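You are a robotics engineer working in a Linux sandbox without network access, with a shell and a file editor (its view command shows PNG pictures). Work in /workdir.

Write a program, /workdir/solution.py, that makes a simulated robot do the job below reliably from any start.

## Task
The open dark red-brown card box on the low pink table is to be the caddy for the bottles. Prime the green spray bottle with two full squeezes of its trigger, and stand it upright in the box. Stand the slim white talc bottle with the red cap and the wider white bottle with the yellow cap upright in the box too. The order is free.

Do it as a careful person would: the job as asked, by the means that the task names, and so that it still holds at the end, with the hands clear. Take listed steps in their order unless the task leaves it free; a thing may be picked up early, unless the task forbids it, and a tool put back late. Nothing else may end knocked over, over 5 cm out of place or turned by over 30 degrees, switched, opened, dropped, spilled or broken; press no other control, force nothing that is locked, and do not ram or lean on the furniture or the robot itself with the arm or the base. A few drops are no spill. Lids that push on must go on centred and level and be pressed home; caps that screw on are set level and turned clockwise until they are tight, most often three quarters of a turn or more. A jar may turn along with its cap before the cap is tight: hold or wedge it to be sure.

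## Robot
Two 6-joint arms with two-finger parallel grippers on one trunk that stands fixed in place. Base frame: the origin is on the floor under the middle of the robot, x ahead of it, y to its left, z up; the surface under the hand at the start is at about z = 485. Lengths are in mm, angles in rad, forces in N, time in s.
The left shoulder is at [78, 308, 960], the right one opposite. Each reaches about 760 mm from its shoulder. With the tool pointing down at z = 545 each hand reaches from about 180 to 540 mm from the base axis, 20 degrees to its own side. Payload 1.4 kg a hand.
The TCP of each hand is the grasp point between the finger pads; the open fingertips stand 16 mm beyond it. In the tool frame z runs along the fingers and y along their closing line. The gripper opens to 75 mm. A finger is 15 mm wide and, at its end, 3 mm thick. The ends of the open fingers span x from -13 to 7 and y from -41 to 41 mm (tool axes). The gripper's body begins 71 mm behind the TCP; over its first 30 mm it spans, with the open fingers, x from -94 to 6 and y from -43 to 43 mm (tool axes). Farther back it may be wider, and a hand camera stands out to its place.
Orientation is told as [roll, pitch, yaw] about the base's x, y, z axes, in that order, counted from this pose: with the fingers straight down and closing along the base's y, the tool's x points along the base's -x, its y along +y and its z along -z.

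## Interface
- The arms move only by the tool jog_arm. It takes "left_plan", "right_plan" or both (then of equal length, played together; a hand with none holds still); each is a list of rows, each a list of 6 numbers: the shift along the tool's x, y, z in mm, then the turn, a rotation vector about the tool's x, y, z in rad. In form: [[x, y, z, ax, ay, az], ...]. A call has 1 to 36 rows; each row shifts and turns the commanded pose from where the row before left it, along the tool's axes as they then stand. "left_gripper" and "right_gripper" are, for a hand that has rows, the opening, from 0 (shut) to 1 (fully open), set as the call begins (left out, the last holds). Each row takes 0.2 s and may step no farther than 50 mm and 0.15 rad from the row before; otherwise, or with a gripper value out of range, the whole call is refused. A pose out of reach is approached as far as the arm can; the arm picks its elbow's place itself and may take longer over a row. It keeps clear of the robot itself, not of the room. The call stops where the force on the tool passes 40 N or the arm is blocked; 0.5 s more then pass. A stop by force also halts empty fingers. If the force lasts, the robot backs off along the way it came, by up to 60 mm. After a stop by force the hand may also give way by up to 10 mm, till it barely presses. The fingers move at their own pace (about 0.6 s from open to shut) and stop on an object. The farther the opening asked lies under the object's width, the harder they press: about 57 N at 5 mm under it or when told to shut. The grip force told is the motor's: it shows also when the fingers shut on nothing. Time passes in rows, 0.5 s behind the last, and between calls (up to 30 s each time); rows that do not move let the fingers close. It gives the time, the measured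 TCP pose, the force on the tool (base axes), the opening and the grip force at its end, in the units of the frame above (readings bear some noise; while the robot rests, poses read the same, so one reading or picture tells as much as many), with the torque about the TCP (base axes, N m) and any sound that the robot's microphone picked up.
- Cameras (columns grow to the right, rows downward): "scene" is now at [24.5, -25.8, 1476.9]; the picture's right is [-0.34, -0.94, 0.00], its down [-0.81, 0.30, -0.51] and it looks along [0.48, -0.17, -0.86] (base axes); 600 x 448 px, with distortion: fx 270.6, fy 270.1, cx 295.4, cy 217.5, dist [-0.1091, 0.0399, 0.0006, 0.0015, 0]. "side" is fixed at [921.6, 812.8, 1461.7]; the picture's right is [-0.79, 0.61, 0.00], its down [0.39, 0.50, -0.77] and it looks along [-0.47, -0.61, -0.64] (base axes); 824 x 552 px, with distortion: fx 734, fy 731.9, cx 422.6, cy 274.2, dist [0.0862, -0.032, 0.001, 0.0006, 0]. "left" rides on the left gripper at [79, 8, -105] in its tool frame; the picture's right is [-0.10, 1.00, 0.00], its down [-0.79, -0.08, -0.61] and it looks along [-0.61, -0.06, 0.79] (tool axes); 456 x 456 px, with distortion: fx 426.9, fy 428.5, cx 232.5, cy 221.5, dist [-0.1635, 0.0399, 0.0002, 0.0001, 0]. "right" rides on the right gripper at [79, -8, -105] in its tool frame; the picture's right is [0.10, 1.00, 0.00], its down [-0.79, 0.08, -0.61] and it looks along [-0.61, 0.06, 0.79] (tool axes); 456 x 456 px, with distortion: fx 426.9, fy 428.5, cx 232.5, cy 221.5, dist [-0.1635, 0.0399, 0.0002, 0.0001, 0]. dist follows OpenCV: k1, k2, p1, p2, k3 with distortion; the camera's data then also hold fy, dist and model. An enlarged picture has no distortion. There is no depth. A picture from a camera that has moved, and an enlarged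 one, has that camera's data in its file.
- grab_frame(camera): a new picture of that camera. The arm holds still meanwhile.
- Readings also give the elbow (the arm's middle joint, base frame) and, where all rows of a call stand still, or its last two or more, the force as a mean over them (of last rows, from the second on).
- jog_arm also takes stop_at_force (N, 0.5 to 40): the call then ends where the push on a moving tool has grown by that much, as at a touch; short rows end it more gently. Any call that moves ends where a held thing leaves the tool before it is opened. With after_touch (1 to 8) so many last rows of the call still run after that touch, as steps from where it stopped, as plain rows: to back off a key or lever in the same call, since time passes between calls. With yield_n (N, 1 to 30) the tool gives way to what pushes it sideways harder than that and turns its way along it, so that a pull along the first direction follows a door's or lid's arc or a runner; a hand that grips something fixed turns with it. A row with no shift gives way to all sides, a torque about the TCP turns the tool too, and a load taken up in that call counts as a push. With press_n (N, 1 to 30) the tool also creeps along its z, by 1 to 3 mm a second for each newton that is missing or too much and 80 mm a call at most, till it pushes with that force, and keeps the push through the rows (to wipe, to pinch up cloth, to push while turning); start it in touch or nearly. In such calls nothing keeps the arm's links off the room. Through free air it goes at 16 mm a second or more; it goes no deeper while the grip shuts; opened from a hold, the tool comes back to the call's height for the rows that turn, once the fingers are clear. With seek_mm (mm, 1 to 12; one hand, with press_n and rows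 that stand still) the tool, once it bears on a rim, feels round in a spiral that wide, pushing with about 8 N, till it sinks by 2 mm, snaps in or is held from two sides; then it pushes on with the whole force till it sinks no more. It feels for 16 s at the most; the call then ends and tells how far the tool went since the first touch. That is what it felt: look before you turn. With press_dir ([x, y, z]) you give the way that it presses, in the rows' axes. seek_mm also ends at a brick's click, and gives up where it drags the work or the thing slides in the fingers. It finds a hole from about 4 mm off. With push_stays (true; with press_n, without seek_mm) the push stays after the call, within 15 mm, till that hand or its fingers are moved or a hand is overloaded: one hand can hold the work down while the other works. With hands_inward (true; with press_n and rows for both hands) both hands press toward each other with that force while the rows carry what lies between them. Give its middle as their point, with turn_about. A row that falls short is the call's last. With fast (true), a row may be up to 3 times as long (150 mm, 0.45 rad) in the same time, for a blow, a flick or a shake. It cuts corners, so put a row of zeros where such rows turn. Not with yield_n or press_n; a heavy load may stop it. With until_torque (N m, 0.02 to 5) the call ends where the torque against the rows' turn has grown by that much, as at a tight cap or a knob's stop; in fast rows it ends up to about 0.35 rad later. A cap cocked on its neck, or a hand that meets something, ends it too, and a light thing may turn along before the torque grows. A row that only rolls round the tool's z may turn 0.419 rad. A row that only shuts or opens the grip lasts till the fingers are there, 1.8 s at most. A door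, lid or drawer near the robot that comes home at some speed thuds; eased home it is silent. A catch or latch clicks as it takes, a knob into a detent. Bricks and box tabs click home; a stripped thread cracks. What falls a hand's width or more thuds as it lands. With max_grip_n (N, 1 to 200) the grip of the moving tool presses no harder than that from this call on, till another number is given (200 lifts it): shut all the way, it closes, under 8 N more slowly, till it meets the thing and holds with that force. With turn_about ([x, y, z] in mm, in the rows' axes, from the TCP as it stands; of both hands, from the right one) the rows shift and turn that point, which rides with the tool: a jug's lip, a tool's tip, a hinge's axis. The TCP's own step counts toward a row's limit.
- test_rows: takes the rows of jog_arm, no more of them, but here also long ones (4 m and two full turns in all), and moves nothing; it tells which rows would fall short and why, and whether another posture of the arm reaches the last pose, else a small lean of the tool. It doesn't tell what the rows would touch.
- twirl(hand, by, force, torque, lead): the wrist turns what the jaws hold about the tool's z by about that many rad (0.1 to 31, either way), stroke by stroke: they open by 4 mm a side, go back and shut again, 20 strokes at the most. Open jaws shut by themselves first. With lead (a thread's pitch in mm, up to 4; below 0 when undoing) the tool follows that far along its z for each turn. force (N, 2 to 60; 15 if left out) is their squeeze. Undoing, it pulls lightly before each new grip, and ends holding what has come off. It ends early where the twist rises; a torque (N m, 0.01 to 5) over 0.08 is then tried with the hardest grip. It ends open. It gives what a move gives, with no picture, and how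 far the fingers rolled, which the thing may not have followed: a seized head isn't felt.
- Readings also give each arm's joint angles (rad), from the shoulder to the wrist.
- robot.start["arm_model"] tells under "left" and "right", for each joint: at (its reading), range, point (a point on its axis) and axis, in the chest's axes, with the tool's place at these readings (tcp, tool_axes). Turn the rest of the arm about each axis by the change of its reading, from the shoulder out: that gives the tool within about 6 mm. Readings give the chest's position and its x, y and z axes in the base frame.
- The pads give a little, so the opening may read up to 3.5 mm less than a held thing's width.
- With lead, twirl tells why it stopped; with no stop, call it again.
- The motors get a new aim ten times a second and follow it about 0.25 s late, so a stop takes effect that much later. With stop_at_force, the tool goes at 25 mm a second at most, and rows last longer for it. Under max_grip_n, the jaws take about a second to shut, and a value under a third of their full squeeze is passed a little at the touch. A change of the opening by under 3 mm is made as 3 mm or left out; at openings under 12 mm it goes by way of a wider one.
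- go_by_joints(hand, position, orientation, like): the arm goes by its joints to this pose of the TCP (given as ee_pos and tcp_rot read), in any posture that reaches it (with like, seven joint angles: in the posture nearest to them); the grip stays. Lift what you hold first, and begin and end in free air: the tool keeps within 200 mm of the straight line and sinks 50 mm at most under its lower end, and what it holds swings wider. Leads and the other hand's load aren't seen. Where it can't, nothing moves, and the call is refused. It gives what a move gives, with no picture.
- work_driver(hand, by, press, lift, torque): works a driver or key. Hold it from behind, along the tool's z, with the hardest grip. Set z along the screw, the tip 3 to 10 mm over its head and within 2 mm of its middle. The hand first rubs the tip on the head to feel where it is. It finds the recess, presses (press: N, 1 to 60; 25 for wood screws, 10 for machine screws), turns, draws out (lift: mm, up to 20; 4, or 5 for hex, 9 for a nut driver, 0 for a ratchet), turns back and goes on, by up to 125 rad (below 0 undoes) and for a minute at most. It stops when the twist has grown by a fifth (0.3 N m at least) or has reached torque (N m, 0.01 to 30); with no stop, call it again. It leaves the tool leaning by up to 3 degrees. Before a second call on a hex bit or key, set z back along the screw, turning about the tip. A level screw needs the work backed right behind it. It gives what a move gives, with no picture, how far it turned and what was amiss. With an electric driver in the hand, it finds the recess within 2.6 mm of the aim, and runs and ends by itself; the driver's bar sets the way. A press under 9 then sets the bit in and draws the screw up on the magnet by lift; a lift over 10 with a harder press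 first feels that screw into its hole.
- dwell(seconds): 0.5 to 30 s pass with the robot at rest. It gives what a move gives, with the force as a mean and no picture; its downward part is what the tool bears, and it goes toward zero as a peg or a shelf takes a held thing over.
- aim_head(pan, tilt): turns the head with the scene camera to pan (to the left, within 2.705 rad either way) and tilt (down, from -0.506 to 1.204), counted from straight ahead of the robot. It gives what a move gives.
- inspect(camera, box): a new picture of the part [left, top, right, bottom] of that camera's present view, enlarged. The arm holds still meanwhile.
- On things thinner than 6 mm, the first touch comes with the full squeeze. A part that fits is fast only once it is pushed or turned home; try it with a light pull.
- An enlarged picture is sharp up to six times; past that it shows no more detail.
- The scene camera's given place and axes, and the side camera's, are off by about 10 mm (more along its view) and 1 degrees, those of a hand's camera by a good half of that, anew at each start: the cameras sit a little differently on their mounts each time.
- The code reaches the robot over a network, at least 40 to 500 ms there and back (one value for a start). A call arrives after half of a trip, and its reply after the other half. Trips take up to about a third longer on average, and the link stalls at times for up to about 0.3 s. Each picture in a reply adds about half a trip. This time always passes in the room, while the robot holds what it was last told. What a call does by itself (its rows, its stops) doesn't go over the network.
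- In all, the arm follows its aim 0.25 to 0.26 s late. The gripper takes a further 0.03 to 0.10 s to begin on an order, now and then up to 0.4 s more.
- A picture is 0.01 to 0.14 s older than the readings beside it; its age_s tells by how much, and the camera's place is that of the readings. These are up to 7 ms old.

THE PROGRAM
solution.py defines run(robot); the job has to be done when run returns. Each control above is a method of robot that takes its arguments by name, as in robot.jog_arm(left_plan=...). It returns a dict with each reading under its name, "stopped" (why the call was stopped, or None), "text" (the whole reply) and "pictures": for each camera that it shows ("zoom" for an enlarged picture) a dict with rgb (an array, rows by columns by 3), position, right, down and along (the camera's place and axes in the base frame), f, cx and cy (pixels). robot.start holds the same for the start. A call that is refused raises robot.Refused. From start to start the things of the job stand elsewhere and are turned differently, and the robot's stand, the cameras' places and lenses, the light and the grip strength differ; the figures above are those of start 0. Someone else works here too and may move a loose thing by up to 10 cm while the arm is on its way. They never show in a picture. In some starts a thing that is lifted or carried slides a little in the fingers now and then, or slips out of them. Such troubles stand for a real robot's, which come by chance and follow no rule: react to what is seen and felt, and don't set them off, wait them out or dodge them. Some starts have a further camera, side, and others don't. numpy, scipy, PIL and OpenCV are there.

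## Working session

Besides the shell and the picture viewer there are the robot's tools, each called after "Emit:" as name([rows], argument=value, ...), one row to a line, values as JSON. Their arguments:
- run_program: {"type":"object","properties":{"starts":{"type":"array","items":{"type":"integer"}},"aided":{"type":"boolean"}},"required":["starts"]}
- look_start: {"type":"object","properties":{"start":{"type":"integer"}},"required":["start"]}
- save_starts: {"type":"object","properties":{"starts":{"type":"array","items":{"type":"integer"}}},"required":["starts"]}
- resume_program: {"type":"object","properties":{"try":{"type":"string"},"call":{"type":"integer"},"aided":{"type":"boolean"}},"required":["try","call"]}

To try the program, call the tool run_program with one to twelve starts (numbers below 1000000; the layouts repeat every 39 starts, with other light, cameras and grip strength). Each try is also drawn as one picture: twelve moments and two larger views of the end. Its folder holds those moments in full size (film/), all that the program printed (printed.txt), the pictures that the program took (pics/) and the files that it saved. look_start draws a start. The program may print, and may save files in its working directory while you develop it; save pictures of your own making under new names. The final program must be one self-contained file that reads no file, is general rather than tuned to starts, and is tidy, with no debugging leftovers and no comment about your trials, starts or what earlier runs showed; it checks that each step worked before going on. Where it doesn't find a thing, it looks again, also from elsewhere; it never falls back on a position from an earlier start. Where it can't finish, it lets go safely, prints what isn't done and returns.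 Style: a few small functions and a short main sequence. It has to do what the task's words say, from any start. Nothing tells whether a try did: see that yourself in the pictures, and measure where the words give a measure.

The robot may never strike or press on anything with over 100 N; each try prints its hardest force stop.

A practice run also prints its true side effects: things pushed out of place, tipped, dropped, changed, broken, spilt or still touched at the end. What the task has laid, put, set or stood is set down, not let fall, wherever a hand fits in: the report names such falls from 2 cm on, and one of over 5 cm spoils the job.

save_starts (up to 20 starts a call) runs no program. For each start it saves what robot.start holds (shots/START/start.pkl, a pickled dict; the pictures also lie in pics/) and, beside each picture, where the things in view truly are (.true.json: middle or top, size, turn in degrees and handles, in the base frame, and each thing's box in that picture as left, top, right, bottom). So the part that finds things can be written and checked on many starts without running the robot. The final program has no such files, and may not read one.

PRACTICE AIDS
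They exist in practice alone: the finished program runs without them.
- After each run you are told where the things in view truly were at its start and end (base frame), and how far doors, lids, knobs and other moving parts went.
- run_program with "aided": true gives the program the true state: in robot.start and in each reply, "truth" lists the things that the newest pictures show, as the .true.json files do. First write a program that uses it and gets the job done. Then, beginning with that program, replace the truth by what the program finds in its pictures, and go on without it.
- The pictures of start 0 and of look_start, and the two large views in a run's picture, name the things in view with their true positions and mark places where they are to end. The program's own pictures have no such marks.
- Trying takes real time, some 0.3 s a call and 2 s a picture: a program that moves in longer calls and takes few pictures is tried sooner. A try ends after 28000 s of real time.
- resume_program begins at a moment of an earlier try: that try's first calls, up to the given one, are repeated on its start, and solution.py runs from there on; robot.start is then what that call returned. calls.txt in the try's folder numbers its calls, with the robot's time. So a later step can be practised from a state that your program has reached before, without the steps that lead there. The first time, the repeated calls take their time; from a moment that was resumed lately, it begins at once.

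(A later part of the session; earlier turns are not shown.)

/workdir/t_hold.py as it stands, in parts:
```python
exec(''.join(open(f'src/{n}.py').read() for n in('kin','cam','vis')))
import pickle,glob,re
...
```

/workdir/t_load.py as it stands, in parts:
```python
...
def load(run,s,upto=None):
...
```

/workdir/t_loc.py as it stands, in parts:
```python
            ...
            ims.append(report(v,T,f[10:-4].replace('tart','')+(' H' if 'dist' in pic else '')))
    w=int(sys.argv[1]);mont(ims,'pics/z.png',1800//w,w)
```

Emit:
run_program(starts=[100,101,102,103,104,105,106,107])

```text
start 100: the program ran to its end; ended at 472 s after 271 calls; force stops 0; side effects: none; picture: runs/020_start100/film.png
truly, at the start (base frame, mm): water spray bottle trigger middle [581.0, 115.0, 665.0], turned to -0.0 degrees (shut 0.0, open 20.0); water spray bottle middle [608.0, 130.0, 597.0], turned 29.0 degrees; gift case top [661.0, -67.0, 489.0], turned -82.0 degrees; talc bottle middle [440.0, 7.0, 538.0], turned 73.0 degrees; micellar water bottle middle [506.0, 70.0, 551.0], turned 35.0 degrees; flask cap middle [296.0, -140.0, 703.0], turned 45.0 degrees; white silk posy middle [484.0, -187.0, 597.0], turned 45.0 degrees; vacuum flask middle [296.0, -140.0, 596.0], turned 45.0 degrees; lid middle [506.0, 70.0, 612.0], turned 35.0 degrees; talc bottle cap middle [440.0, 7.0, 585.0], turned 73.0 degrees; small vase middle [488.0, -191.0, 533.0], turned 45.0 degrees; bubble tissue box middle [330.0, -361.0, 533.0], turned 42.0 degrees; keepsake box middle [661.0, -67.0, 510.0], turned -82.0 degrees
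truly, at the end (base frame, mm): water spray bottle trigger middle [675.0, -87.0, 669.0], turned to -0.0 degrees (shut 0.0, open 20.0); water spray bottle middle [648.0, -102.0, 601.0], turned -150.0 degrees; gift case top [661.0, -67.0, 489.0], turned -82.0 degrees; talc bottle middle [612.0, -32.0, 542.0], turned 61.0 degrees; micellar water bottle middle [683.0, -29.0, 555.0], turned 11.0 degrees; flask cap middle [296.0, -140.0, 703.0], turned 45.0 degrees; white silk posy middle [484.0, -187.0, 597.0], turned 45.0 degrees; bubble tissue box middle [330.0, -361.0, 533.0], turned 42.0 degrees
truly, parts that move: water spray bottle trigger turns from 0 (shut) to 20 (open) degrees: -0 at the start, -0 to 20 on the way, -0 at the end

start 101: the program crashed; ended at 55 s after 27 calls; force stops 0; side effects: none; picture: runs/020_start101/film.png
truly, at the start (base frame, mm): water spray bottle trigger middle [405.0, 165.0, 665.0], turned to -0.0 degrees (shut 0.0, open 20.0); water spray bottle middle [428.0, 144.0, 597.0], turned -43.0 degrees; gift case top [529.0, -280.0, 489.0], turned -87.0 degrees; talc bottle middle [301.0, -125.0, 538.0], turned 140.0 degrees; micellar water bottle middle [309.0, -12.0, 551.0], turned -141.0 degrees; white silk posy middle [263.0, -337.0, 597.0], turned 45.0 degrees; lid middle [309.0, -12.0, 612.0], turned -141.0 degrees; small vase middle [267.0, -341.0, 533.0], turned 45.0 degrees; talc bottle cap middle [301.0, -125.0, 585.0], turned 140.0 degrees; keepsake box middle [529.0, -280.0, 510.0], turned -87.0 degrees; vacuum flask middle [75.0, -290.0, 596.0], turned 45.0 degrees; bubble tissue box middle [109.0, -511.0, 533.0], turned 42.0 degrees
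truly, at the end (base frame, mm): water spray bottle trigger middle [405.0, 165.0, 665.0], turned to -0.0 degrees (shut 0.0, open 20.0); water spray bottle middle [428.0, 144.0, 597.0], turned -43.0 degrees; gift case top [529.0, -280.0, 489.0], turned -87.0 degrees; talc bottle middle [301.0, -125.0, 538.0], turned 140.0 degrees; micellar water bottle middle [309.0, -12.0, 551.0], turned -141.0 degrees; white silk posy middle [263.0, -337.0, 597.0], turned 45.0 degrees; talc bottle cap middle [301.0, -125.0, 585.0], turned 140.0 degrees; vacuum flask middle [75.0, -290.0, 596.0], turned 45.0 degrees; small vase middle [267.0, -341.0, 533.0], turned 45.0 degrees; lid middle [309.0, -12.0, 612.0], turned -141.0 degrees; bubble tissue box middle [109.0, -511.0, 533.0], turned 42.0 degrees
truly, parts that move: water spray bottle trigger turns from 0 (shut) to 20 (open) degrees: -0 at the start, -0 to -0 on the way, -0 at the end
Trouble: the left hand doesn't get where it should
Trouble: the left hand doesn't get where it should
solution.py:466: RuntimeWarning: invalid value encountered in divide
  shifts = np.einsum("fvu,avu->fa", weights, np.indices(both.shape)[::-1]) / weights.sum((1, 2))[:, None] - 50
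Traceback (most recent call last):
  File "solution.py", line 1296, in run
    _run(_Robot(robot));_log('END')
    ~~~~^^^^^^^^^^^^^^^
  File "solution.py", line 1172, in run
    if attempt(robot, job.let_go) and attempt(robot, job.survey):
                                      ~~~~~~~^^^^^^^^^^^^^^^^^^^
  File "solution.py", line 1162, in attempt
    action()
    ~~~~~~^^
  File "solution.py", line 1210, in <lambda>
    f=getattr(cls,name);setattr(cls,name,lambda *a,**k:g(f,*a,**k))
                                                       ~^^^^^^^^^^
  File "solution.py", line 1252, in _
    f(j);view,pic,truth=_D.over
    ~^^^
  File "solution.py", line 1009, in survey
    view = self.face([x, y, TABLE + 100], lowest=TABLE + 350).view()
  File "solution.py", line 636, in view
    self.mount = mount_correction(view, self.finger_maps)
                 ~~~~~~~~~~~~~~~~^^^^^^^^^^^^^^^^^^^^^^^^
  File "solution.py", line 475, in mount_correction
    return moved(least_squares(errors, np.zeros(6)).x)
                 ~~~~~~~~~~~~~^^^^^^^^^^^^^^^^^^^^^
ValueError: Residuals are not finite in the initial point.

start 102: the program ran to its end; ended at 423 s after 266 calls; force stops 0; side effects: none; picture: runs/020_start102/film.png
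truly, at the start (base frame, mm): water spray bottle trigger middle [599.0, 180.0, 665.0], turned to -0.0 degrees (shut 0.0, open 20.0); water spray bottle middle [571.0, 192.0, 597.0], turned 156.0 degrees; gift case top [606.0, -117.0, 489.0], turned 176.0 degrees; talc bottle middle [301.0, 66.0, 538.0], turned -39.0 degrees; micellar water bottle middle [425.0, -63.0, 551.0], turned -169.0 degrees; white silk posy middle [361.0, -240.0, 597.0], turned 45.0 degrees; lid middle [425.0, -63.0, 612.0], turned -169.0 degrees; small vase middle [365.0, -243.0, 533.0], turned 45.0 degrees; flask cap middle [172.0, -192.0, 703.0], turned 45.0 degrees; talc bottle cap middle [301.0, 66.0, 585.0], turned -39.0 degrees; keepsake box middle [606.0, -117.0, 510.0], turned 176.0 degrees; vacuum flask middle [172.0, -192.0, 596.0], turned 45.0 degrees; bubble tissue box middle [206.0, -413.0, 533.0], turned 42.0 degrees
truly, at the end (base frame, mm): water spray bottle trigger middle [661.0, -69.0, 669.0], turned to -0.0 degrees (shut 0.0, open 20.0); water spray bottle middle [638.0, -88.0, 601.0], turned -140.0 degrees; gift case top [606.0, -117.0, 489.0], turned 176.0 degrees; talc bottle middle [566.0, -74.0, 542.0], turned -145.0 degrees; micellar water bottle middle [576.0, -153.0, 555.0], turned -175.0 degrees; white silk posy middle [361.0, -240.0, 597.0], turned 45.0 degrees; flask cap middle [172.0, -192.0, 703.0], turned 45.0 degrees; bubble tissue box middle [206.0, -413.0, 533.0], turned 42.0 degrees; small vase middle [365.0, -243.0, 533.0], turned 45.0 degrees; vacuum flask middle [172.0, -192.0, 596.0], turned 45.0 degrees
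truly, parts that move: water spray bottle trigger turns from 0 (shut) to 20 (open) degrees: -0 at the start, -0 to 20 on the way, -0 at the end

start 103: the program ran to its end; ended at 599 s after 287 calls; force stops 0; side effects: none; picture: runs/020_start103/film.png
truly, at the start (base frame, mm): water spray bottle trigger middle [448.0, 186.0, 665.0], turned to -0.0 degrees (shut 0.0, open 20.0); water spray bottle middle [474.0, 203.0, 597.0], turned 32.0 degrees; gift case top [643.0, -23.0, 489.0], turned 86.0 degrees; talc bottle middle [231.0, -23.0, 538.0], turned 66.0 degrees; micellar water bottle middle [395.0, 49.0, 551.0], turned 16.0 degrees; white silk posy middle [417.0, -183.0, 597.0], turned 45.0 degrees; flask cap middle [229.0, -136.0, 703.0], turned 45.0 degrees; lid middle [395.0, 49.0, 612.0], turned 16.0 degrees; vacuum flask middle [229.0, -136.0, 596.0], turned 45.0 degrees; talc bottle cap middle [231.0, -23.0, 585.0], turned 66.0 degrees; small vase middle [421.0, -187.0, 533.0], turned 45.0 degrees; bubble tissue box middle [263.0, -356.0, 533.0], turned 42.0 degrees; keepsake box middle [643.0, -23.0, 510.0], turned 86.0 degrees
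truly, at the end (base frame, mm): water spray bottle trigger middle [601.0, -49.0, 669.0], turned to -0.0 degrees (shut 0.0, open 20.0); water spray bottle middle [631.0, -50.0, 601.0], turned -2.0 degrees; gift case top [643.0, -23.0, 489.0], turned 86.0 degrees; talc bottle middle [593.0, -75.0, 542.0], turned 156.0 degrees; micellar water bottle middle [608.0, 13.0, 555.0], turned 51.0 degrees; flask cap middle [229.0, -136.0, 703.0], turned 45.0 degrees; white silk posy middle [417.0, -183.0, 597.0], turned 45.0 degrees; bubble tissue box middle [263.0, -356.0, 533.0], turned 42.0 degrees; vacuum flask middle [229.0, -136.0, 596.0], turned 45.0 degrees
truly, parts that move: water spray bottle trigger turns from 0 (shut) to 20 (open) degrees: -0 at the start, -0 to 20 on the way, -0 at the end

start 104: the program ran to its end; ended at 438 s after 282 calls; force stops 0; side effects: none; picture: runs/020_start104/film.png
truly, at the start (base frame, mm): water spray bottle trigger middle [523.0, 230.0, 665.0], turned to -0.0 degrees (shut 0.0, open 20.0); water spray bottle middle [533.0, 259.0, 597.0], turned 71.0 degrees; gift case top [675.0, 33.0, 489.0], turned -124.0 degrees; talc bottle middle [334.0, -24.0, 538.0], turned -157.0 degrees; micellar water bottle middle [409.0, 54.0, 551.0], turned -153.0 degrees; white silk posy middle [413.0, -188.0, 597.0], turned 45.0 degrees; flask cap middle [225.0, -140.0, 703.0], turned 45.0 degrees; talc bottle cap middle [334.0, -24.0, 585.0], turned -157.0 degrees; vacuum flask middle [225.0, -140.0, 596.0], turned 45.0 degrees; lid middle [409.0, 54.0, 612.0], turned -153.0 degrees; small vase middle [417.0, -191.0, 533.0], turned 45.0 degrees; bubble tissue box middle [259.0, -361.0, 533.0], turned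 42.0 degrees; keepsake box middle [675.0, 33.0, 510.0], turned -124.0 degrees
truly, at the end (base frame, mm): water spray bottle trigger middle [671.0, 45.0, 669.0], turned to -0.0 degrees (shut 0.0, open 20.0); water spray bottle middle [701.0, 38.0, 601.0], turned -12.0 degrees; gift case top [675.0, 33.0, 489.0], turned -124.0 degrees; talc bottle middle [665.0, 93.0, 542.0], turned -92.0 degrees; micellar water bottle middle [627.0, 25.0, 555.0], turned -118.0 degrees; white silk posy middle [413.0, -188.0, 597.0], turned 45.0 degrees; flask cap middle [224.0, -140.0, 703.0], turned 44.0 degrees; bubble tissue box middle [259.0, -361.0, 533.0], turned 42.0 degrees; vacuum flask middle [224.0, -140.0, 596.0], turned 44.0 degrees; small vase middle [417.0, -191.0, 533.0], turned 45.0 degrees
truly, parts that move: water spray bottle trigger turns from 0 (shut) to 20 (open) degrees: -0 at the start, -0 to 20 on the way, -0 at the end; desk lamp switch slides from 0 (shut) to 2 (open) mm: -0 at the start, -0 to -0 on the way, -0 at the end

start 105: the program ran to its end; ended at 502 s after 297 calls; force stops 0; side effects: none; picture: runs/020_start105/film.png
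truly, at the start (base frame, mm): water spray bottle trigger middle [366.0, 236.0, 665.0], turned to -0.0 degrees (shut 0.0, open 20.0); water spray bottle middle [375.0, 206.0, 597.0], turned -73.0 degrees; gift case top [612.0, 46.0, 489.0], turned -49.0 degrees; talc bottle middle [296.0, -103.0, 538.0], turned 57.0 degrees; micellar water bottle middle [410.0, 105.0, 551.0], turned 3.0 degrees; flask cap middle [358.0, -324.0, 703.0], turned 90.0 degrees; talc bottle cap middle [296.0, -103.0, 585.0], turned 57.0 degrees; white silk posy middle [525.0, -225.0, 597.0], turned 90.0 degrees; lid middle [410.0, 105.0, 612.0], turned 3.0 degrees; vacuum flask middle [358.0, -324.0, 596.0], turned 90.0 degrees; small vase middle [530.0, -224.0, 533.0], turned 90.0 degrees; keepsake box middle [612.0, 46.0, 510.0], turned -49.0 degrees
truly, at the end (base frame, mm): water spray bottle trigger middle [640.0, 29.0, 669.0], turned to -0.0 degrees (shut 0.0, open 20.0); water spray bottle middle [617.0, 8.0, 601.0], turned -139.0 degrees; gift case top [612.0, 46.0, 489.0], turned -49.0 degrees; talc bottle middle [631.0, 111.0, 542.0], turned 128.0 degrees; micellar water bottle middle [571.0, 51.0, 555.0], turned -53.0 degrees; flask cap middle [358.0, -324.0, 703.0], turned 90.0 degrees; vacuum flask middle [358.0, -324.0, 596.0], turned 90.0 degrees; soft handbag middle [531.0, 700.0, 823.0]; white silk posy middle [525.0, -225.0, 597.0], turned 90.0 degrees; pink shoulder strap middle [612.0, 698.0, 782.0]; bubble tissue box middle [538.0, -456.0, 533.0], turned 87.0 degrees
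truly, parts that move: water spray bottle trigger turns from 0 (shut) to 20 (open) degrees: -0 at the start, -0 to 20 on the way, -0 at the end
Trouble: the right arm was stopped: stopped in row 7 (right hand): the held thing left the tool; the commanded pose is now the measured one

start 106: the program ran to its end; ended at 444 s after 234 calls; force stops 0; side effects: spray tipped; spray on the floor; picture: runs/020_start106/film.png
truly, at the start (base frame, mm): water spray bottle trigger middle [558.0, 237.0, 665.0], turned to -0.0 degrees (shut 0.0, open 20.0); water spray bottle middle [582.0, 218.0, 597.0], turned -38.0 degrees; gift case top [644.0, 18.0, 489.0], turned 97.0 degrees; talc bottle middle [284.0, -67.0, 538.0], turned 56.0 degrees; micellar water bottle middle [366.0, 34.0, 551.0], turned 24.0 degrees; lid middle [366.0, 34.0, 612.0], turned 24.0 degrees; talc bottle cap middle [284.0, -67.0, 585.0], turned 56.0 degrees; flask cap middle [230.0, -206.0, 703.0], turned 45.0 degrees; white silk posy middle [418.0, -253.0, 597.0], turned 45.0 degrees; vacuum flask middle [230.0, -206.0, 596.0], turned 45.0 degrees; small vase middle [422.0, -257.0, 533.0], turned 45.0 degrees; keepsake box middle [644.0, 18.0, 510.0], turned 97.0 degrees; bubble tissue box middle [264.0, -426.0, 533.0], turned 42.0 degrees
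truly, at the end (base frame, mm): water spray bottle trigger middle [710.0, 265.0, 16.0], turned to -0.0 degrees (shut 0.0, open 20.0); water spray bottle middle [710.0, 190.0, 22.0], turned -24.0 degrees; gift case top [644.0, 18.0, 489.0], turned 97.0 degrees; talc bottle middle [607.0, -40.0, 542.0], turned 138.0 degrees; micellar water bottle middle [610.0, 43.0, 555.0], turned 61.0 degrees; flask cap middle [230.0, -206.0, 703.0], turned 45.0 degrees; white silk posy middle [418.0, -253.0, 597.0], turned 45.0 degrees; bubble tissue box middle [264.0, -426.0, 533.0], turned 42.0 degrees; vacuum flask middle [230.0, -206.0, 596.0], turned 45.0 degrees; small vase middle [422.0, -257.0, 533.0], turned 45.0 degrees
truly, parts that move: water spray bottle trigger turns from 0 (shut) to 20 (open) degrees: -0 at the start, -0 to 20 on the way, -0 at the end
Trouble: the fingers didn't get the spray bottle
Not done: the spray bottle hasn't been stood in the box.

start 107: the program crashed; ended at 111 s after 73 calls; force stops 0; side effects: none; picture: runs/020_start107/film.png
truly, at the start (base frame, mm): water spray bottle trigger middle [628.0, 172.0, 665.0], turned to -0.0 degrees (shut 0.0, open 20.0); water spray bottle middle [626.0, 141.0, 597.0], turned -94.0 degrees; gift case top [532.0, 10.0, 489.0], turned -136.0 degrees; talc bottle middle [270.0, -54.0, 538.0], turned 124.0 degrees; micellar water bottle middle [389.0, 83.0, 551.0], turned -174.0 degrees; white silk posy middle [411.0, -189.0, 597.0], turned 45.0 degrees; flask cap middle [223.0, -141.0, 703.0], turned 45.0 degrees; lid middle [389.0, 83.0, 612.0], turned -174.0 degrees; talc bottle cap middle [270.0, -54.0, 585.0], turned 124.0 degrees; vacuum flask middle [223.0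, -141.0, 596.0], turned 45.0 degrees; small vase middle [416.0, -192.0, 533.0], turned 45.0 degrees; keepsake box middle [532.0, 10.0, 510.0], turned -136.0 degrees; bubble tissue box middle [257.0, -362.0, 533.0], turned 42.0 degrees
truly, at the end (base frame, mm): water spray bottle trigger middle [628.0, 172.0, 665.0], turned to -0.0 degrees (shut 0.0, open 20.0); water spray bottle middle [626.0, 141.0, 597.0], turned -94.0 degrees; gift case top [532.0, 10.0, 489.0], turned -136.0 degrees; talc bottle middle [270.0, -54.0, 538.0], turned 124.0 degrees; micellar water bottle middle [486.0, 15.0, 555.0], turned -179.0 degrees; lid middle [486.0, 15.0, 616.0], turned -179.0 degrees; keepsake box middle [532.0, 10.0, 510.0], turned -136.0 degrees; talc bottle cap middle [270.0, -54.0, 585.0], turned 124.0 degrees; white silk posy middle [411.0, -189.0, 597.0], turned 45.0 degrees; small vase middle [416.0, -192.0, 533.0], turned 45.0 degrees; flask cap middle [223.0, -141.0, 703.0], turned 45.0 degrees; vacuum flask middle [223.0, -141.0, 596.0], turned 45.0 degrees; bubble tissue box middle [257.0, -362.0, 533.0], turned 42.0 degrees
truly, parts that move: water spray bottle trigger turns from 0 (shut) to 20 (open) degrees: -0 at the start, -0 to -0 on the way, -0 at the end
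 shifts = np.einsum("fvu,avu->fa", weights, np.indices(both.shape)[::-1]) / weights.sum((1, 2))[:, None] - 50
Traceback (most recent call last):
  File "solution.py", line 1296, in run
    _run(_Robot(robot));_log('END')
    ~~~~^^^^^^^^^^^^^^^
  File "solution.py", line 1176, in run
    attempt(robot, lambda: job.do(step))
    ~~~~~~~^^^^^^^^^^^^^^^^^^^^^^^^^^^^^
  File "solution.py", line 1162, in attempt
    action()
    ~~~~~~^^
  File "solution.py", line 1176, in <lambda>
    attempt(robot, lambda: job.do(step))
                           ~~~~~~^^^^^^
  File "solution.py", line 1131, in do
    getattr(self, step.action)(step)
    ~~~~~~~~~~~~~~~~~~~~~~~~~~^^^^^^
  File "solution.py", line 1124, in stow
    self.set_down(hand, self.things["box"] @ slot)
    ~~~~~~~~~~~~~^^^^^^^^^^^^^^^^^^^^^^^^^^^^^^^^^
  File "solution.py", line 1109, in set_down
    require(self.sees(hand, name, astray=8), f"the {TITLES[name]} doesn't stand where it was put")
            ~~~~~~~~~^^^^^^^^^^^^^^^^^^^^^^
  File "solution.py", line 948, in sees
    T = hand.sight(name, self.things[name], astray)
  File "solution.py", line 1210, in <lambda>
    f=getattr(cls,name);setattr(cls,name,lambda *a,**k:g(f,*a,**k))
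                                                       ~^^^^^^^^^^
  File "solution.py", line 1234, in _
    R=f(h,name,T,*a,**k)
  File "solution.py", line 656, in sight
    view, centre, before = self.view(), centre_of(T, name), self.pose
                           ~~~~~~~~~^^
  File "solution.py", line 636, in view
    self.mount = mount_correction(view, self.finger_maps)
                 ~~~~~~~~~~~~~~~~^^^^^^^^^^^^^^^^^^^^^^^^
  File "solution.py", line 475, in mount_correction
    return moved(least_squares(errors, np.zeros(6)).x)
                 ~~~~~~~~~~~~~^^^^^^^^^^^^^^^^^^^^^
ValueError: Residuals are not finite in the initial point.
```

```bash
cd /workdir; cat runs/020_start101/log.txt | cut -c1-220; cat runs/020_start101/lead.txt | cut -c1-160; cat runs/020_start107/log.txt | cut -c1-200; ls runs/020_start101/pics runs/020_start107/pics
```

```text
   0     0   way l None l t-0 h-24 z435 [330. 420.] room [-63, 98, 95] lean 0 0.1s
   2     6 TEXT ['left hand out of reach, approached as far as the arm can: row 3 (row 3: joint 4 at its end (1 is at the shoulder); short by 7.0 mm and 0.035 rad)']
   3     7 TEXT ['left hand out of reach, approached as far as the arm can: row 2 (row 2: joint 4 at its end (1 is at the shoulder); short by 4.0 mm and 0.035 rad)']
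   4     8 TEXT ['left hand out of reach, approached as far as the arm can: row 2 (row 2: joint 4 at its end (1 is at the shoulder); short by 5.0 mm and 0.035 rad)']
   5     9 TEXT ['left hand out of reach, approached as far as the arm can: row 2 (row 2: joint 4 at its end (1 is at the shoulder); short by 6.0 mm and 0.035 rad)']
   6    10 TEXT ['left hand out of reach, approached as far as the arm can: row 2 (row 2: joint 4 at its end (1 is at the shoulder); short by 6.0 mm and 0.035 rad)']
   7    11 TEXT ['left hand out of reach, approached as far as the arm can: row 2 (row 2: joint 4 at its end (1 is at the shoulder); short by 5.0 mm and 0.035 rad)']
   7    11 TROUBLE the left hand doesn't get where it should
   7    11   way l None l t-0 h-24 z435 [330. 420.] room [154, 95, 95] lean 0 0.0s
   8    15 TROUBLE the left hand doesn't get where it should
   8    15   way l None l t-0 h-24 z435 [330. 420.] room [92, 92, 95] lean 0 0.0s
   9    16   way r None r t-0 h24 z435 [ 330. -420.] room [-64, 160, 95] lean 0 0.1s
  14    25   way l None l t30 h-12 z190 [ 443. -130.] room [96, 74, 82] lean 0 0.1s
  17    34  sight 1 l box  q 0.90 m 12.7 s 1.0 [ -2.4 -36.8  43.2] [-8.2 -2.2  1.7] E [0.  0.4 0.8 6.5 3.1 2.5] [ 23.3 -16.8   1.1] 
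  17    34   way l None l t-0 h-24 z435 [330. 420.] room [81, 66, 82] lean 0 0.1s
  19    43   way r None r t10 h-51 z163 [ 491. -252.] room [98, 70, 87] lean 0 0.1s
  22    48  sight 2 r box  q 0.63 m 1.1 s 0.8 [ 2.9 10.2 -3.4] [ 0.8 -0.6 -2.5] E [ 0.  -0.2 -0.1  0.6 -0.5 -1.8] [-0.8 -6.8  1.6] 
  22    48   way r None r t-30 h-37 z395 [ 271. -214.] room [84, 68, 80] lean 0 0.2s
  25    54 pin 2 flask False
  25    54   way r None r t-30 h0 z395 [ 243. -300.] room [81, 63, 63] lean 0 0.1s
1 l 21 q [-0.56, 0.63, 0.92, 1.37, -0.0, -0.56] lead [3, -10, -4, 4, -5, -4] miss [-23.9 -14.2   5.3]
2 l 14 q [-0.56, 0.62, 0.93, 1.38, -0.0, -0.57] lead [-1, -10, -2, 4, -2, -4] miss [-21.  -13.1   1.2]
3 l 14 q [-0.56, 0.6, 0.96, 1.38, -0.0, -0.57] lead [-3, 2, -4, 4, 1, 2] miss [-14.5  -9.8   2.9]
4 l 14 q [-0.56, 0.6, 0.97, 1.38, -0.0, -0.57] lead [-3, 10, -4, 4, 5, 4] miss [-13.5  -8.6   3.4]
5 l 14 q [-0.56, 0.6, 0.99, 1.39, -0.0, -0.57] lead [-3, 10, -4, 4, 5, 4] miss [-9.3 -5.9  6.7]
6 l 14 q [-0.56, 0.59, 1.0, 1.39, -0.0, -0.57] lead [-3, 10, -4, 4, 5, 4] miss [-5.8 -4.   5.2]
7 l 40 q [-0.56, 0.58, 1.01, 1.39, -0.0, -0.57] lead [3, -10, 4, -4, 5, 4] miss [ -66.9 -359.1    5. ]
8 l 40 q [0.41, 0.23, 1.69, 1.31, 0.12, 0.41] lead [3, -10, 4, -4, 5, 4] miss [ 38.6  22.2 -37.9]
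9 l 40 q [0.37, 0.27, 1.75, 1.12, -0.0, 0.36] lead [-3, 10, 4, -4, -5, -4] miss [-0.6 -0.3 -0.7]
10 r 21 q [-0.03, 0.52, 1.1, 1.5, -0.01, -0.04] lead [2, -10, -4, 4, 0, 1] miss [-0.3 -0.2  1.4]
11 r 40 q [-0.29, 0.55, 1.04, 1.48, -0.0, -0.29] lead [-3, 10, -4, -4, 5, -4] miss [ 0.5 -1.3 -0.2]
12 r 40 q [-0.37, 0.27, 1.75, 1.13, -0.0, -0.36] lead [-3, -10, 4, -4, 5, -4] miss [-0.1 -0.5 -2.7]
15 l 40 q [-0.83, 1.01, 0.75, 0.86, -0.11, 0.19] lead [-3, 10, -4, -4, -5, -4] miss [-0.3 -2.6 -0.1]
16 l 40 q [-0.83, 1.31, 0.99, 0.32, -0.11, 0.2] lead [2, 10, -4, -4, -1, 4] miss [-1.7 -1.3 -1.3]
18 l 40 q [-0.83, 0.99, 0.77, 0.87, -0.11, 0.2] lead [2, -8, -4, 4, -1, 4] miss [ 1.1  2.4 -0.8]
19 l 40 q [0.43, 0.21, 1.81, 1.0, -0.04, 0.4] lead [3, -10, 4, 4, 5, 4] miss [ 3.2  0.1 -2.7]
20 r 40 q [0.09, 0.69, 1.36, 0.97, -0.13, 0.87] lead [3, 10, -4, -4, -5, 4] miss [ 1.7  1.1 -0.2]
21 r 40 q [0.09, 1.12, 1.48, 0.42, -0.14, 0.86] lead [-3, 10, -4, -4, -5, -4] miss [-0.1 -1.  -1.3]
23 r 40 q [0.08, 0.84, 1.5, 0.7, -0.14, 0.85] lead [-3, -10, -4, 4, -5, -4] miss [ 0.5 -2.9  4.8]
24 r 40 q [0.19, 0.51, 1.81, 1.28, 0.23, 0.43] lead [3, -10, 4, 4, 5, -4] miss [ 0.1  3.1 -1.2]
26 r 40 q [0.02, 0.43, 1.95, 1.27, 0.02, 0.05] lead [-3, -10, 4, -4, -5, -4] miss [0.4 0.6 0.1]
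   0     0   way l None l t-0 h-24 z435 [330. 420.] room [-62, 98, 95] lean 0 0.1s
   3     8   way r None r t-0 h24 z435 [ 330. -420.] room [-22, 98, 95] lean 0 0.0s
   8    18   way l None l t10 h19 z163 [467.  25.] room [95, 65, 66] lean 0 0.1s
  11    25  sight 1 l box  q 0.44 m 9.4 s 0.8 [ 2.3 10.7  5.4] [ 4.4  3.2 -0.4] E [ 0.   0.5  0.1 -5.6 -1.8 -0.8] [-23.2  15.2  -5.1] 
  11    25   way l None l t-0 h-24 z435 [330. 420.] room [56, 58, 99] lean 0 0.1s
  14    33   way r None r t10 h-37 z163 [465.   8.] room [93, 66, 59] lean 0 0.1s
  17    40  sight 2 r box  q 0.73 m 1.5 s 0.6 [ 5.8 19.3 -0.4] [1.3 0.1 2.9] E [-0.3 -0.   0.1  0.8 -1.3  1.8] [-6.5 -7.4  0.7] 
  17    40   way r None r t-30 h-50 z395 [ 266. -227.] room [49, 66, 76] lean 0 0.3s
  21    47 pin 2 flask False
  21    47   way r None r t-30 h0 z395 [ 243. -300.] room [77, 58, 60] lean 0 0.1s
  23    49   way r None r t-30 h-53 z369 [ 244. -156.] room [61, 56, 56] lean 0 0.2s
  26    52  sight 3 r flask  q 0.84 m 2.9 s 1.3 [11.  -4.4  7.9] [ 1.2 -0.1  0.1] E [-0.2 -0.1  0.4  0.4 -2.   2.4] [-8.8 -5.8 -4.7] 
  26    52 pin 4 flask (array([ 211., -151.]), '')
  26    52 map 5 |talc [264. -58.]  |wide [385.  83.]  |box [530.   8.]  |spray [626. 135.]  |posy [ 404. -195.]  |flask [ 211. -151.] 
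  26    52 STEP 3s stow wide l t30 h2 z77
  26    52   way r None r t-0 h24 z435 [ 330. -420.] room [55, 59, 98] lean 0 0.1s
  28    59   way l None l t-10 h4 z242 [374.  90.] room [99, 69, 90] lean 0 0.2s
  31    64  sight 6 l wide  q 0.70 m 9.7 s 0.4 [-7.7 18.9  5.3] [ 0.1  1.9 -0.1] E [ 0.1  0.7  0.1 -7.1 -1.2 -0.6] [-26.5   1.3  -6.7] 
  31    64   way l None l t30 h2 z163 [337. 115.] room [86, 55, 30] lean 0 0.2s
  38    74  sight 7 l wide  q 0.81 m 3.2 s 1.1 [-11.8   6.6   3.8] [-0.6  0.   0.6] E [ 0.1  0.7 -0.7 -6.5 -1.1 -0.2] [-19.4  -3.1 -11. ] 
  41    77  sight 8 l wide  q 0.77 m 0.9 s 1.1 [-0.6 -0.3 -2.1] [0.1 1.1 0.1] E [ 0.1  0.6 -0.6 -6.9 -0.9 -0. ] [-20.7  -2.6 -10.7] 
  43    80  at [-0.7  0.2  0.9]
  46    82  grip 40.8 55.7 trig None
  49    87   way l wide l t30 h-0 z155 [474.  16.] room [44, 80, 25] lean 0 0.2s
  53    91  hold 11 wide q 0.31 m 5.1 [ 4.7 -2.4  4.5] [ 0.7 12.6 -0.2] gap 40.7
  53    91  sight 12 l box  q 0.95 m 1.0 s 1.1 [-0.3  0.4  0.6] [-0.7 -0.5 -0.8] E [ 0.1  0.6 -0.5 -6.3 -0.5 -0.1] [-17.7  -6.6  -9.4] 
  68   105  lower l t30 h-1 z80 69/-2 57/1 48/3 38/3 28/3 18/3 17/1 11/4 6/1 2/2 1/3 1/2 -> 1 xy [ 3.6 -1.7] gap 40.6
  69   105  lean ?
runs/020_start101/pics:
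000_left.json
000_left.png
000_right.json
000_right.png
000_scene.json
000_scene.png
000_side.json
000_side.png
018_zoom.json
018_zoom.png
022_left.json
022_left.png
030_right.json
030_right.png
034_right.json
034_right.png
036_right.json
036_right.png

runs/020_start107/pics:
000_left.json
000_left.png
000_right.json
000_right.png
000_scene.json
000_scene.png
000_side.json
000_side.png
010_zoom.json
010_zoom.png
014_left.json
014_left.png
022_right.json
022_right.png
027_right.json
027_right.png
030_right.json
030_right.png
032_right.json
032_right.png
033_right.json
033_right.png
040_left.json
040_left.png
048_left.json
048_left.png
052_left.json
052_left.png
055_left.json
055_left.png
058_left.json
058_left.png
066_left.json
066_left.png
084_left.json
084_left.png
089_left.json
089_left.png
```

```bash
cd /workdir; python - <<'EOF'
exec(''.join(open(f'src/{n}.py').read() for n in('kin','cam','vis')))
import json
from PIL import Image
ims=[]
for r,n in (('101','000_left'),('101','022_left'),('101','000_right'),('101','036_right'),('107','000_left'),('107','014_left'),('107','055_left'),('107','089_left')):
    d='runs/020_start%s/pics/'%r;j=json.load(open(d+n+'.json'))
    im=np.array(Image.open(d+n+'.png').convert('RGB'))
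    if n=='000_left': print(j)
    cv2.putText(im,r+n,(4,16),0,.5,(255,255,0),1);ims.append(cv2.resize(im,(456,456)))
Image.fromarray(np.vstack([np.hstack(ims[:4]),np.hstack(ims[4:])])).save('pics/z.png')
EOF
cat start0/pics/000_left.json
```

```text
{'position': [311.7, 71.6, 862.8], 'right': [0.0959, 0.9954, -0.0003], 'down': [0.7801, -0.075, 0.6211], 'along': [0.6182, -0.0598, -0.7838], 'f': 426.9, 'cx': 232.5, 'cy': 221.5, 'fy': 428.5, 'dist': [-0.1635, 0.0399, 0.0002, 0.0001, 0], 'model': 'radial', 'age_s': 0.022}
{'position': [353.0, 234.3, 863.6], 'right': [0.097, 0.9953, 0.0055], 'down': [0.7775, -0.0793, 0.6239], 'along': [0.6213, -0.0562, -0.7815], 'f': 426.9, 'cx': 232.5, 'cy': 221.5, 'fy': 428.5, 'dist': [-0.1635, 0.0399, 0.0002, 0.0001, 0], 'model': 'radial', 'age_s': 0.038}
{"position": [295.1, 465.2, 856.1], "right": [0.0927, 0.9956, 0.004], "down": [0.7961, -0.0765, 0.6003], "along": [0.598, -0.0525, -0.7998], "f": 426.9, "cx": 232.5, "cy": 221.5, "fy": 428.5, "dist": [-0.1635, 0.0399, 0.0002, 0.0001, 0], "model": "radial", "age_s": 0.08}
```

View /workdir/pics/z.png

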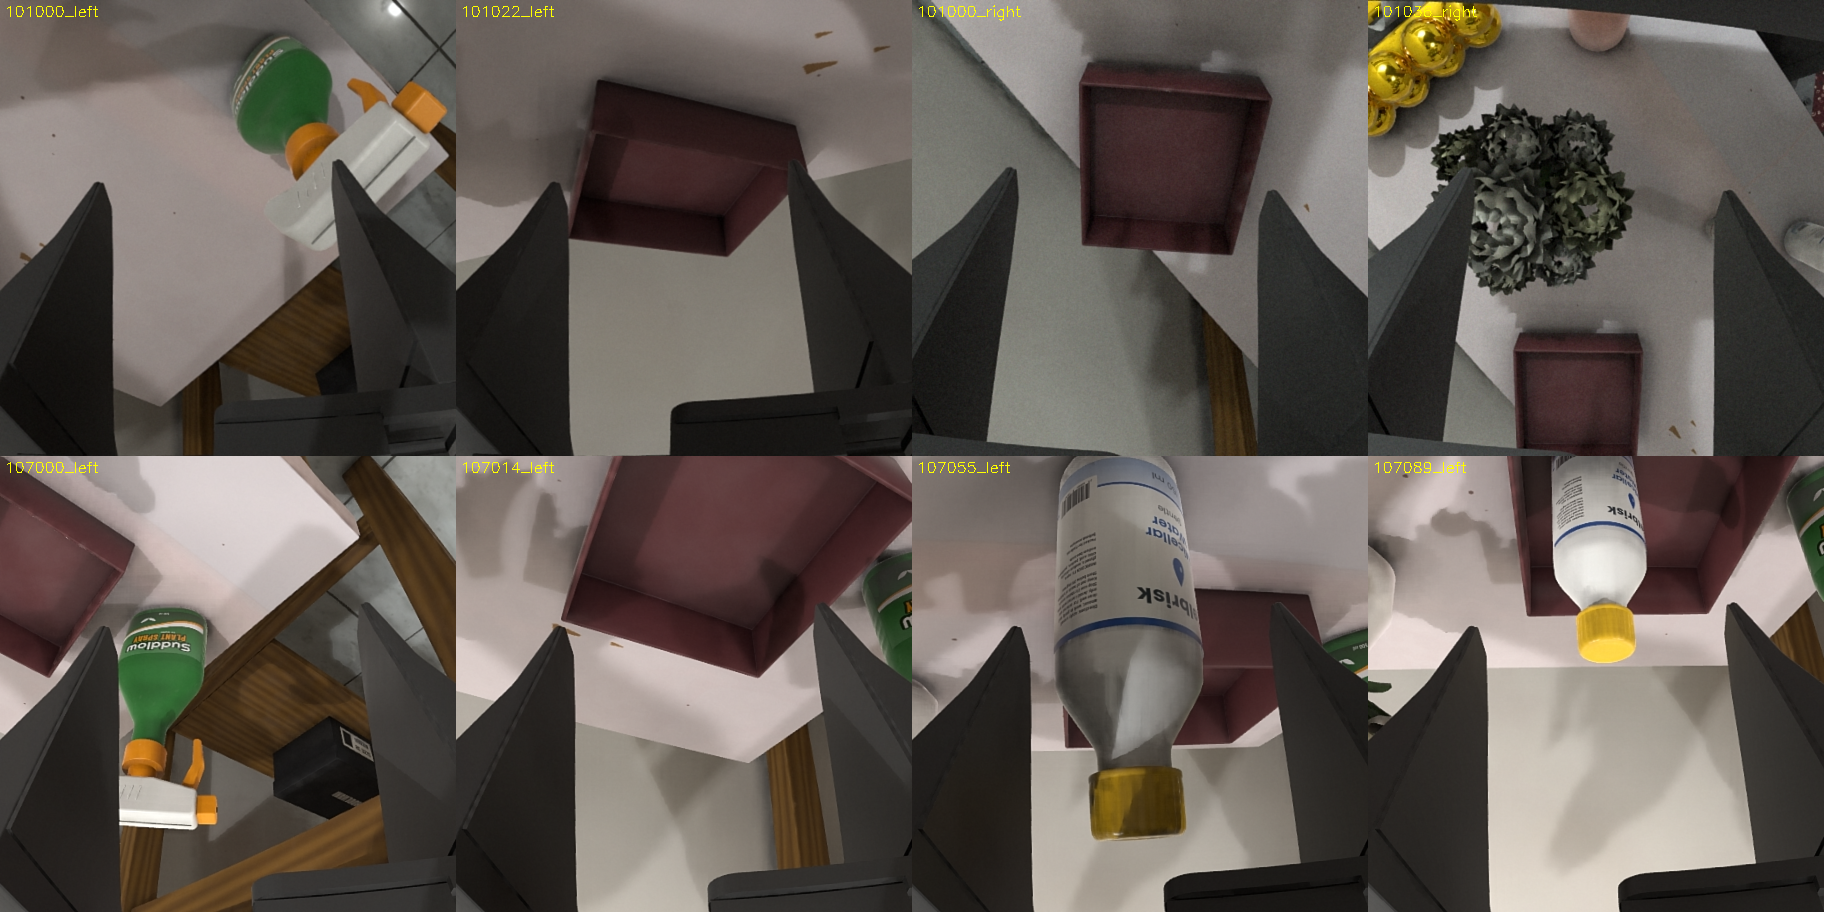

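Emit:
save_starts(starts=[200,201,202,203,204,205,206,207,208,209,210,211,212,213,214,215,216,217,218,219])

```text
shots/200: start.pkl, pics/000_scene.true.json, pics/000_right.true.json, pics/000_left.true.json, pics/000_side.true.json
shots/201: start.pkl, pics/000_scene.true.json, pics/000_right.true.json, pics/000_left.true.json, pics/000_side.true.json
shots/202: start.pkl, pics/000_scene.true.json, pics/000_right.true.json, pics/000_left.true.json, pics/000_side.true.json
shots/203: start.pkl, pics/000_scene.true.json, pics/000_right.true.json, pics/000_left.true.json, pics/000_side.true.json
shots/204: start.pkl, pics/000_scene.true.json, pics/000_right.true.json, pics/000_left.true.json, pics/000_side.true.json
shots/205: start.pkl, pics/000_scene.true.json, pics/000_right.true.json, pics/000_left.true.json, pics/000_side.true.json
shots/206: start.pkl, pics/000_scene.true.json, pics/000_right.true.json, pics/000_left.true.json, pics/000_side.true.json
shots/207: start.pkl, pics/000_scene.true.json, pics/000_right.true.json, pics/000_left.true.json, pics/000_side.true.json
shots/208: start.pkl, pics/000_scene.true.json, pics/000_right.true.json, pics/000_left.true.json, pics/000_side.true.json
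shots/209: start.pkl, pics/000_scene.true.json, pics/000_right.true.json, pics/000_left.true.json, pics/000_side.true.json
shots/210: start.pkl, pics/000_scene.true.json, pics/000_right.true.json, pics/000_left.true.json, pics/000_side.true.json
shots/211: start.pkl, pics/000_scene.true.json, pics/000_right.true.json, pics/000_left.true.json, pics/000_side.true.json
shots/212: start.pkl, pics/000_scene.true.json, pics/000_right.true.json, pics/000_left.true.json, pics/000_side.true.json
shots/213: start.pkl, pics/000_scene.true.json, pics/000_right.true.json, pics/000_left.true.json, pics/000_side.true.json
shots/214: start.pkl, pics/000_scene.true.json, pics/000_right.true.json, pics/000_left.true.json, pics/000_side.true.json
shots/215: start.pkl, pics/000_scene.true.json, pics/000_right.true.json, pics/000_left.true.json, pics/000_side.true.json
shots/216: start.pkl, pics/000_scene.true.json, pics/000_right.true.json, pics/000_left.true.json, pics/000_side.true.json
shots/217: start.pkl, pics/000_scene.true.json, pics/000_right.true.json, pics/000_left.true.json, pics/000_side.true.json
shots/218: start.pkl, pics/000_scene.true.json, pics/000_right.true.json, pics/000_left.true.json, pics/000_side.true.json
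shots/219: start.pkl, pics/000_scene.true.json, pics/000_right.true.json, pics/000_left.true.json, pics/000_side.true.json
```

Emit:
save_starts(starts=[220,221,222,223,224,225,226,227,228,229,230,231,232,233,234,235,236,237,238,107])

```text
shots/220: start.pkl, pics/000_scene.true.json, pics/000_right.true.json, pics/000_left.true.json, pics/000_side.true.json
shots/221: start.pkl, pics/000_scene.true.json, pics/000_right.true.json, pics/000_left.true.json, pics/000_side.true.json
shots/222: start.pkl, pics/000_scene.true.json, pics/000_right.true.json, pics/000_left.true.json, pics/000_side.true.json
shots/223: start.pkl, pics/000_scene.true.json, pics/000_right.true.json, pics/000_left.true.json, pics/000_side.true.json
shots/224: start.pkl, pics/000_scene.true.json, pics/000_right.true.json, pics/000_left.true.json, pics/000_side.true.json
shots/225: start.pkl, pics/000_scene.true.json, pics/000_right.true.json, pics/000_left.true.json, pics/000_side.true.json
shots/226: start.pkl, pics/000_scene.true.json, pics/000_right.true.json, pics/000_left.true.json, pics/000_side.true.json
shots/227: start.pkl, pics/000_scene.true.json, pics/000_right.true.json, pics/000_left.true.json, pics/000_side.true.json
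shots/228: start.pkl, pics/000_scene.true.json, pics/000_right.true.json, pics/000_left.true.json, pics/000_side.true.json
shots/229: start.pkl, pics/000_scene.true.json, pics/000_right.true.json, pics/000_left.true.json, pics/000_side.true.json
shots/230: start.pkl, pics/000_scene.true.json, pics/000_right.true.json, pics/000_left.true.json, pics/000_side.true.json
shots/231: start.pkl, pics/000_scene.true.json, pics/000_right.true.json, pics/000_left.true.json, pics/000_side.true.json
shots/232: start.pkl, pics/000_scene.true.json, pics/000_right.true.json, pics/000_left.true.json, pics/000_side.true.json
shots/233: start.pkl, pics/000_scene.true.json, pics/000_right.true.json, pics/000_left.true.json, pics/000_side.true.json
shots/234: start.pkl, pics/000_scene.true.json, pics/000_right.true.json, pics/000_left.true.json, pics/000_side.true.json
shots/235: start.pkl, pics/000_scene.true.json, pics/000_right.true.json, pics/000_left.true.json, pics/000_side.true.json
shots/236: start.pkl, pics/000_scene.true.json, pics/000_right.true.json, pics/000_left.true.json, pics/000_side.true.json
shots/237: start.pkl, pics/000_scene.true.json, pics/000_right.true.json, pics/000_left.true.json, pics/000_side.true.json
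shots/238: start.pkl, pics/000_scene.true.json, pics/000_right.true.json, pics/000_left.true.json, pics/000_side.true.json
shots/107: start.pkl, pics/000_scene.true.json, pics/000_right.true.json, pics/000_left.true.json, pics/000_side.true.json
```

```bash
cd /workdir; grep -vE "  way " runs/020_start106/log.txt | tail -32 | cut -c1-200; grep -B8 -A12 STOPPED runs/020_start105/log.txt | cut -c1-230
```

```text
 133   249  sight 28 l talc  q 0.51 m 0.5 s 1.7 [ 0.5 -0.6  0.2] [ 0.6 -0.8 -0.1] E [-1.1 -0.3 -0.7  0.4 -0.4  2.9] [35.6 16.6 -4.1] 
 135   252  at [ 1.8 -1.8 -0.3]
 138   255  grip 28.9 59.9 trig None
 144   269  hold 31 talc q 0.46 m 0.8 [-0.4 -0.5 -0. ] [-0.1  8.3  0.2] gap 28.9
 144   269  sight 32 l box UNSEEN q 0.00 m 0.0 s 12.0 [0. 0. 0.] [0. 0. 0.] E [-1.1 -0.3 -0.7  0.4 -0.4  2.9] [35.6 16.6 -4.1] 
 149   276  hold 33 talc q 0.52 m 0.2 [2.  0.4 1.3] [ 0.   2.8 -0. ] gap 28.9
 149   276  sight 34 l box  q 0.85 m 1.0 s 3.5 [-4.6 -7.9 -7. ] [-0.1  0.9 -0.5] E [-0.8 -0.4 -0.7  0.4  0.5  2.4] [34.1 18.7 -3.3] 
 164   296  lower l t59 h16 z81 65/4 55/4 46/2 36/4 26/4 16/7 14/4 8/2 7/5 7/6 -> 8 xy [ 3.7 -2.2] gap 28.9
 165   296  lean ?
 169   303  sight 36 l talc  q 0.72 m 4.1 s 2.3 [ 3.2 -9.1  4. ] [0.1 2.2 0.7] E [-0.8 -0.  -0.6 -0.5  1.   2.7] [32.4 21.4 -6.8] 
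 176   319 map 37 |box [683.  23.]  |spray [619. 227.]  |posy [ 442. -247.]  |flask [ 230. -204.]  |wide [654.  50.]  |talc [650. -35.] 
 176   319 STEP 1s stow spray l t70 h15 z205 askew 45
 179   326  sight 38 l spray  q 0.64 m 2.8 s 0.9 [ 2.4  9.2 -8.6] [ 0.2 -0.6  0.6] E [-1.  -0.3 -1.1  0.4  0.5  2.8] [32.1 17.2 -2.2] 
 183   334  sight 39 l spray  q 0.59 m 4.5 s 1.6 [ 5.  -2.1  1.3] [-0.3  2.5  0.6] E [-1.  -0.3 -1.4  0.   0.7  3.2] [24.5 19.3 -6.6] 
 188   341  sight 40 l spray  q 0.51 m 4.2 s 1.3 [ 1.6 -1.6  2.7] [ 0.5  2.4 -0.5] E [-0.9 -0.3 -1.5 -0.4  0.9  3. ] [ 20.7  20.1 -11.4] 
 190   345  at [ 0.2 -0.7 -1.3]
 192   348 TEXT ['heard: thud, thud, thud']
 193   348  grip 0.0 46.0 trig None
 193   348 TROUBLE the fingers didn't get the spray bottle
 204   373  sight 43 l box  q 0.75 m 0.9 s 0.7 [-3.1 -6.7  1.4] [-0.9 -1.  -0.7] E [-0.7 -0.5 -1.6  1.2  1.   3. ] [29.4 18.4 -9.5] 
 207   376  sight 44 l spray UNSEEN q 0.17 m 6.8 s 2.2 [  3.2   9.5 -12.4] [0.4 0.3 3.9] E [-0.7 -0.5 -1.6  1.2  1.   3. ] [29.4 18.4 -9.5] 
 207   376 pin 45 spray False
 211   385 pin 45 spray False
 213   388 pin 45 spray False
 215   395 pin 45 spray False
 219   404 pin 45 spray False
 223   411 pin 45 spray False
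 227   422 pin 45 spray False
 232   437 pin 45 spray False
 232   437 map 46 |box [682.  23.]  |posy [ 442. -247.]  |flask [ 230. -204.]  |wide [654.  49.]  |talc [649. -35.] 
 232   437 STEP 0s None
 234   444 END
  66   111 STEP 8s shift spray r t40 h48 z207 askew 0
  66   111   way r None r t10 h3 z312 [335. 131.] room [94, 71, 71] lean 0 0.1s
  68   125  sight 14 r spray  q 0.55 m 5.2 s 1.0 [-3.5  3.2 -3.7] [ 3.1 -0.1  1.4] E [-0.3 -0.3 -0.4  2.2 -1.2 -0.6] [ 5.4  5.8 -0.3] 
  68   125   way r None r t40 h58 z245 [414.  98.] room [75, 80, 68] lean 0 0.2s
  72   132  sight 15 r spray  q 0.48 m 0.7 s 2.3 [ 0.3 -2.4  1.7] [1.  0.4 0.2] E [-0.2 -0.3 -0.4  2.3 -1.7 -0.5] [ 4.8  9.1 -0.3] 
  75   136  sight 16 r spray  q 0.62 m 1.7 s 1.6 [-2.9  5.3  2.3] [0.9 0.5 0.6] E [-0.4 -0.2 -0.4  2.5 -2.1 -0.6] [ 5.3  7.9 -0.1] 
  79   141  at [0.7 0.7 1.3]
  82   144  grip 23.8 56.9 trig None
  84   148 STOPPED stopped in row 7 (right hand): the held thing left the tool; the commanded pose is now the [('left', [333.2, 410.6, 915.4], 75.0), ('right', [382.1, 223.2, 785.7], 0.0)] []
  84   148 TROUBLE the right arm was stopped: stopped in row 7 (right hand): the held thing left the tool; the commanded pose is now the measured one
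  86   150  grip 0.0 40.4 trig None
  90   158   way r None r t-0 h24 z435 [ 330. -420.] room [117, 75, 87] lean 0 0.1s
  93   165   way r None r t10 h37 z326 [ 537. -102.] room [85, 66, 84] lean 0 0.1s
  97   172  sight 20 r box  q 0.85 m 0.4 s 0.9 [-11.7  -9.2  -7.1] [-0.8  0.6 -0.1] E [-0.4 -0.4 -0.6  2.1 -1.7 -0.5] [11.2 10.3  1. ] 
  97   172   way r None r t-0 h24 z435 [ 330. -420.] room [87, 69, 85] lean 0 0.1s
  99   179   way l None l t-10 h-30 z329 [347. 222.] room [90, 83, 75] lean 0 0.1s
 103   183  sight 21 l spray  q 0.54 m 2.5 s 0.5 [ 1.8 -1.5 -6.9] [-1.3 -0.8 -0.2] E [-0.1 -0.3 -0.4  0.9  2.2  0.5] [-0.6  0.9  7.1] 
 103   183 pin 22 spray (array([374., 207.]), '')
 103   183 map 23 |talc [301. -99.]  |box [625.  52.]  |flask [ 371. -334.]  |posy [ 534. -223.]  |wide [588.  58.]  |spray [374. 207.] 
 103   183 STEP 8s shift spray r t30 h18 z208 askew -30
 103   183   way l None l t-0 h-24 z435 [330. 420.] room [77, 82, 82] lean 0 0.0s
```

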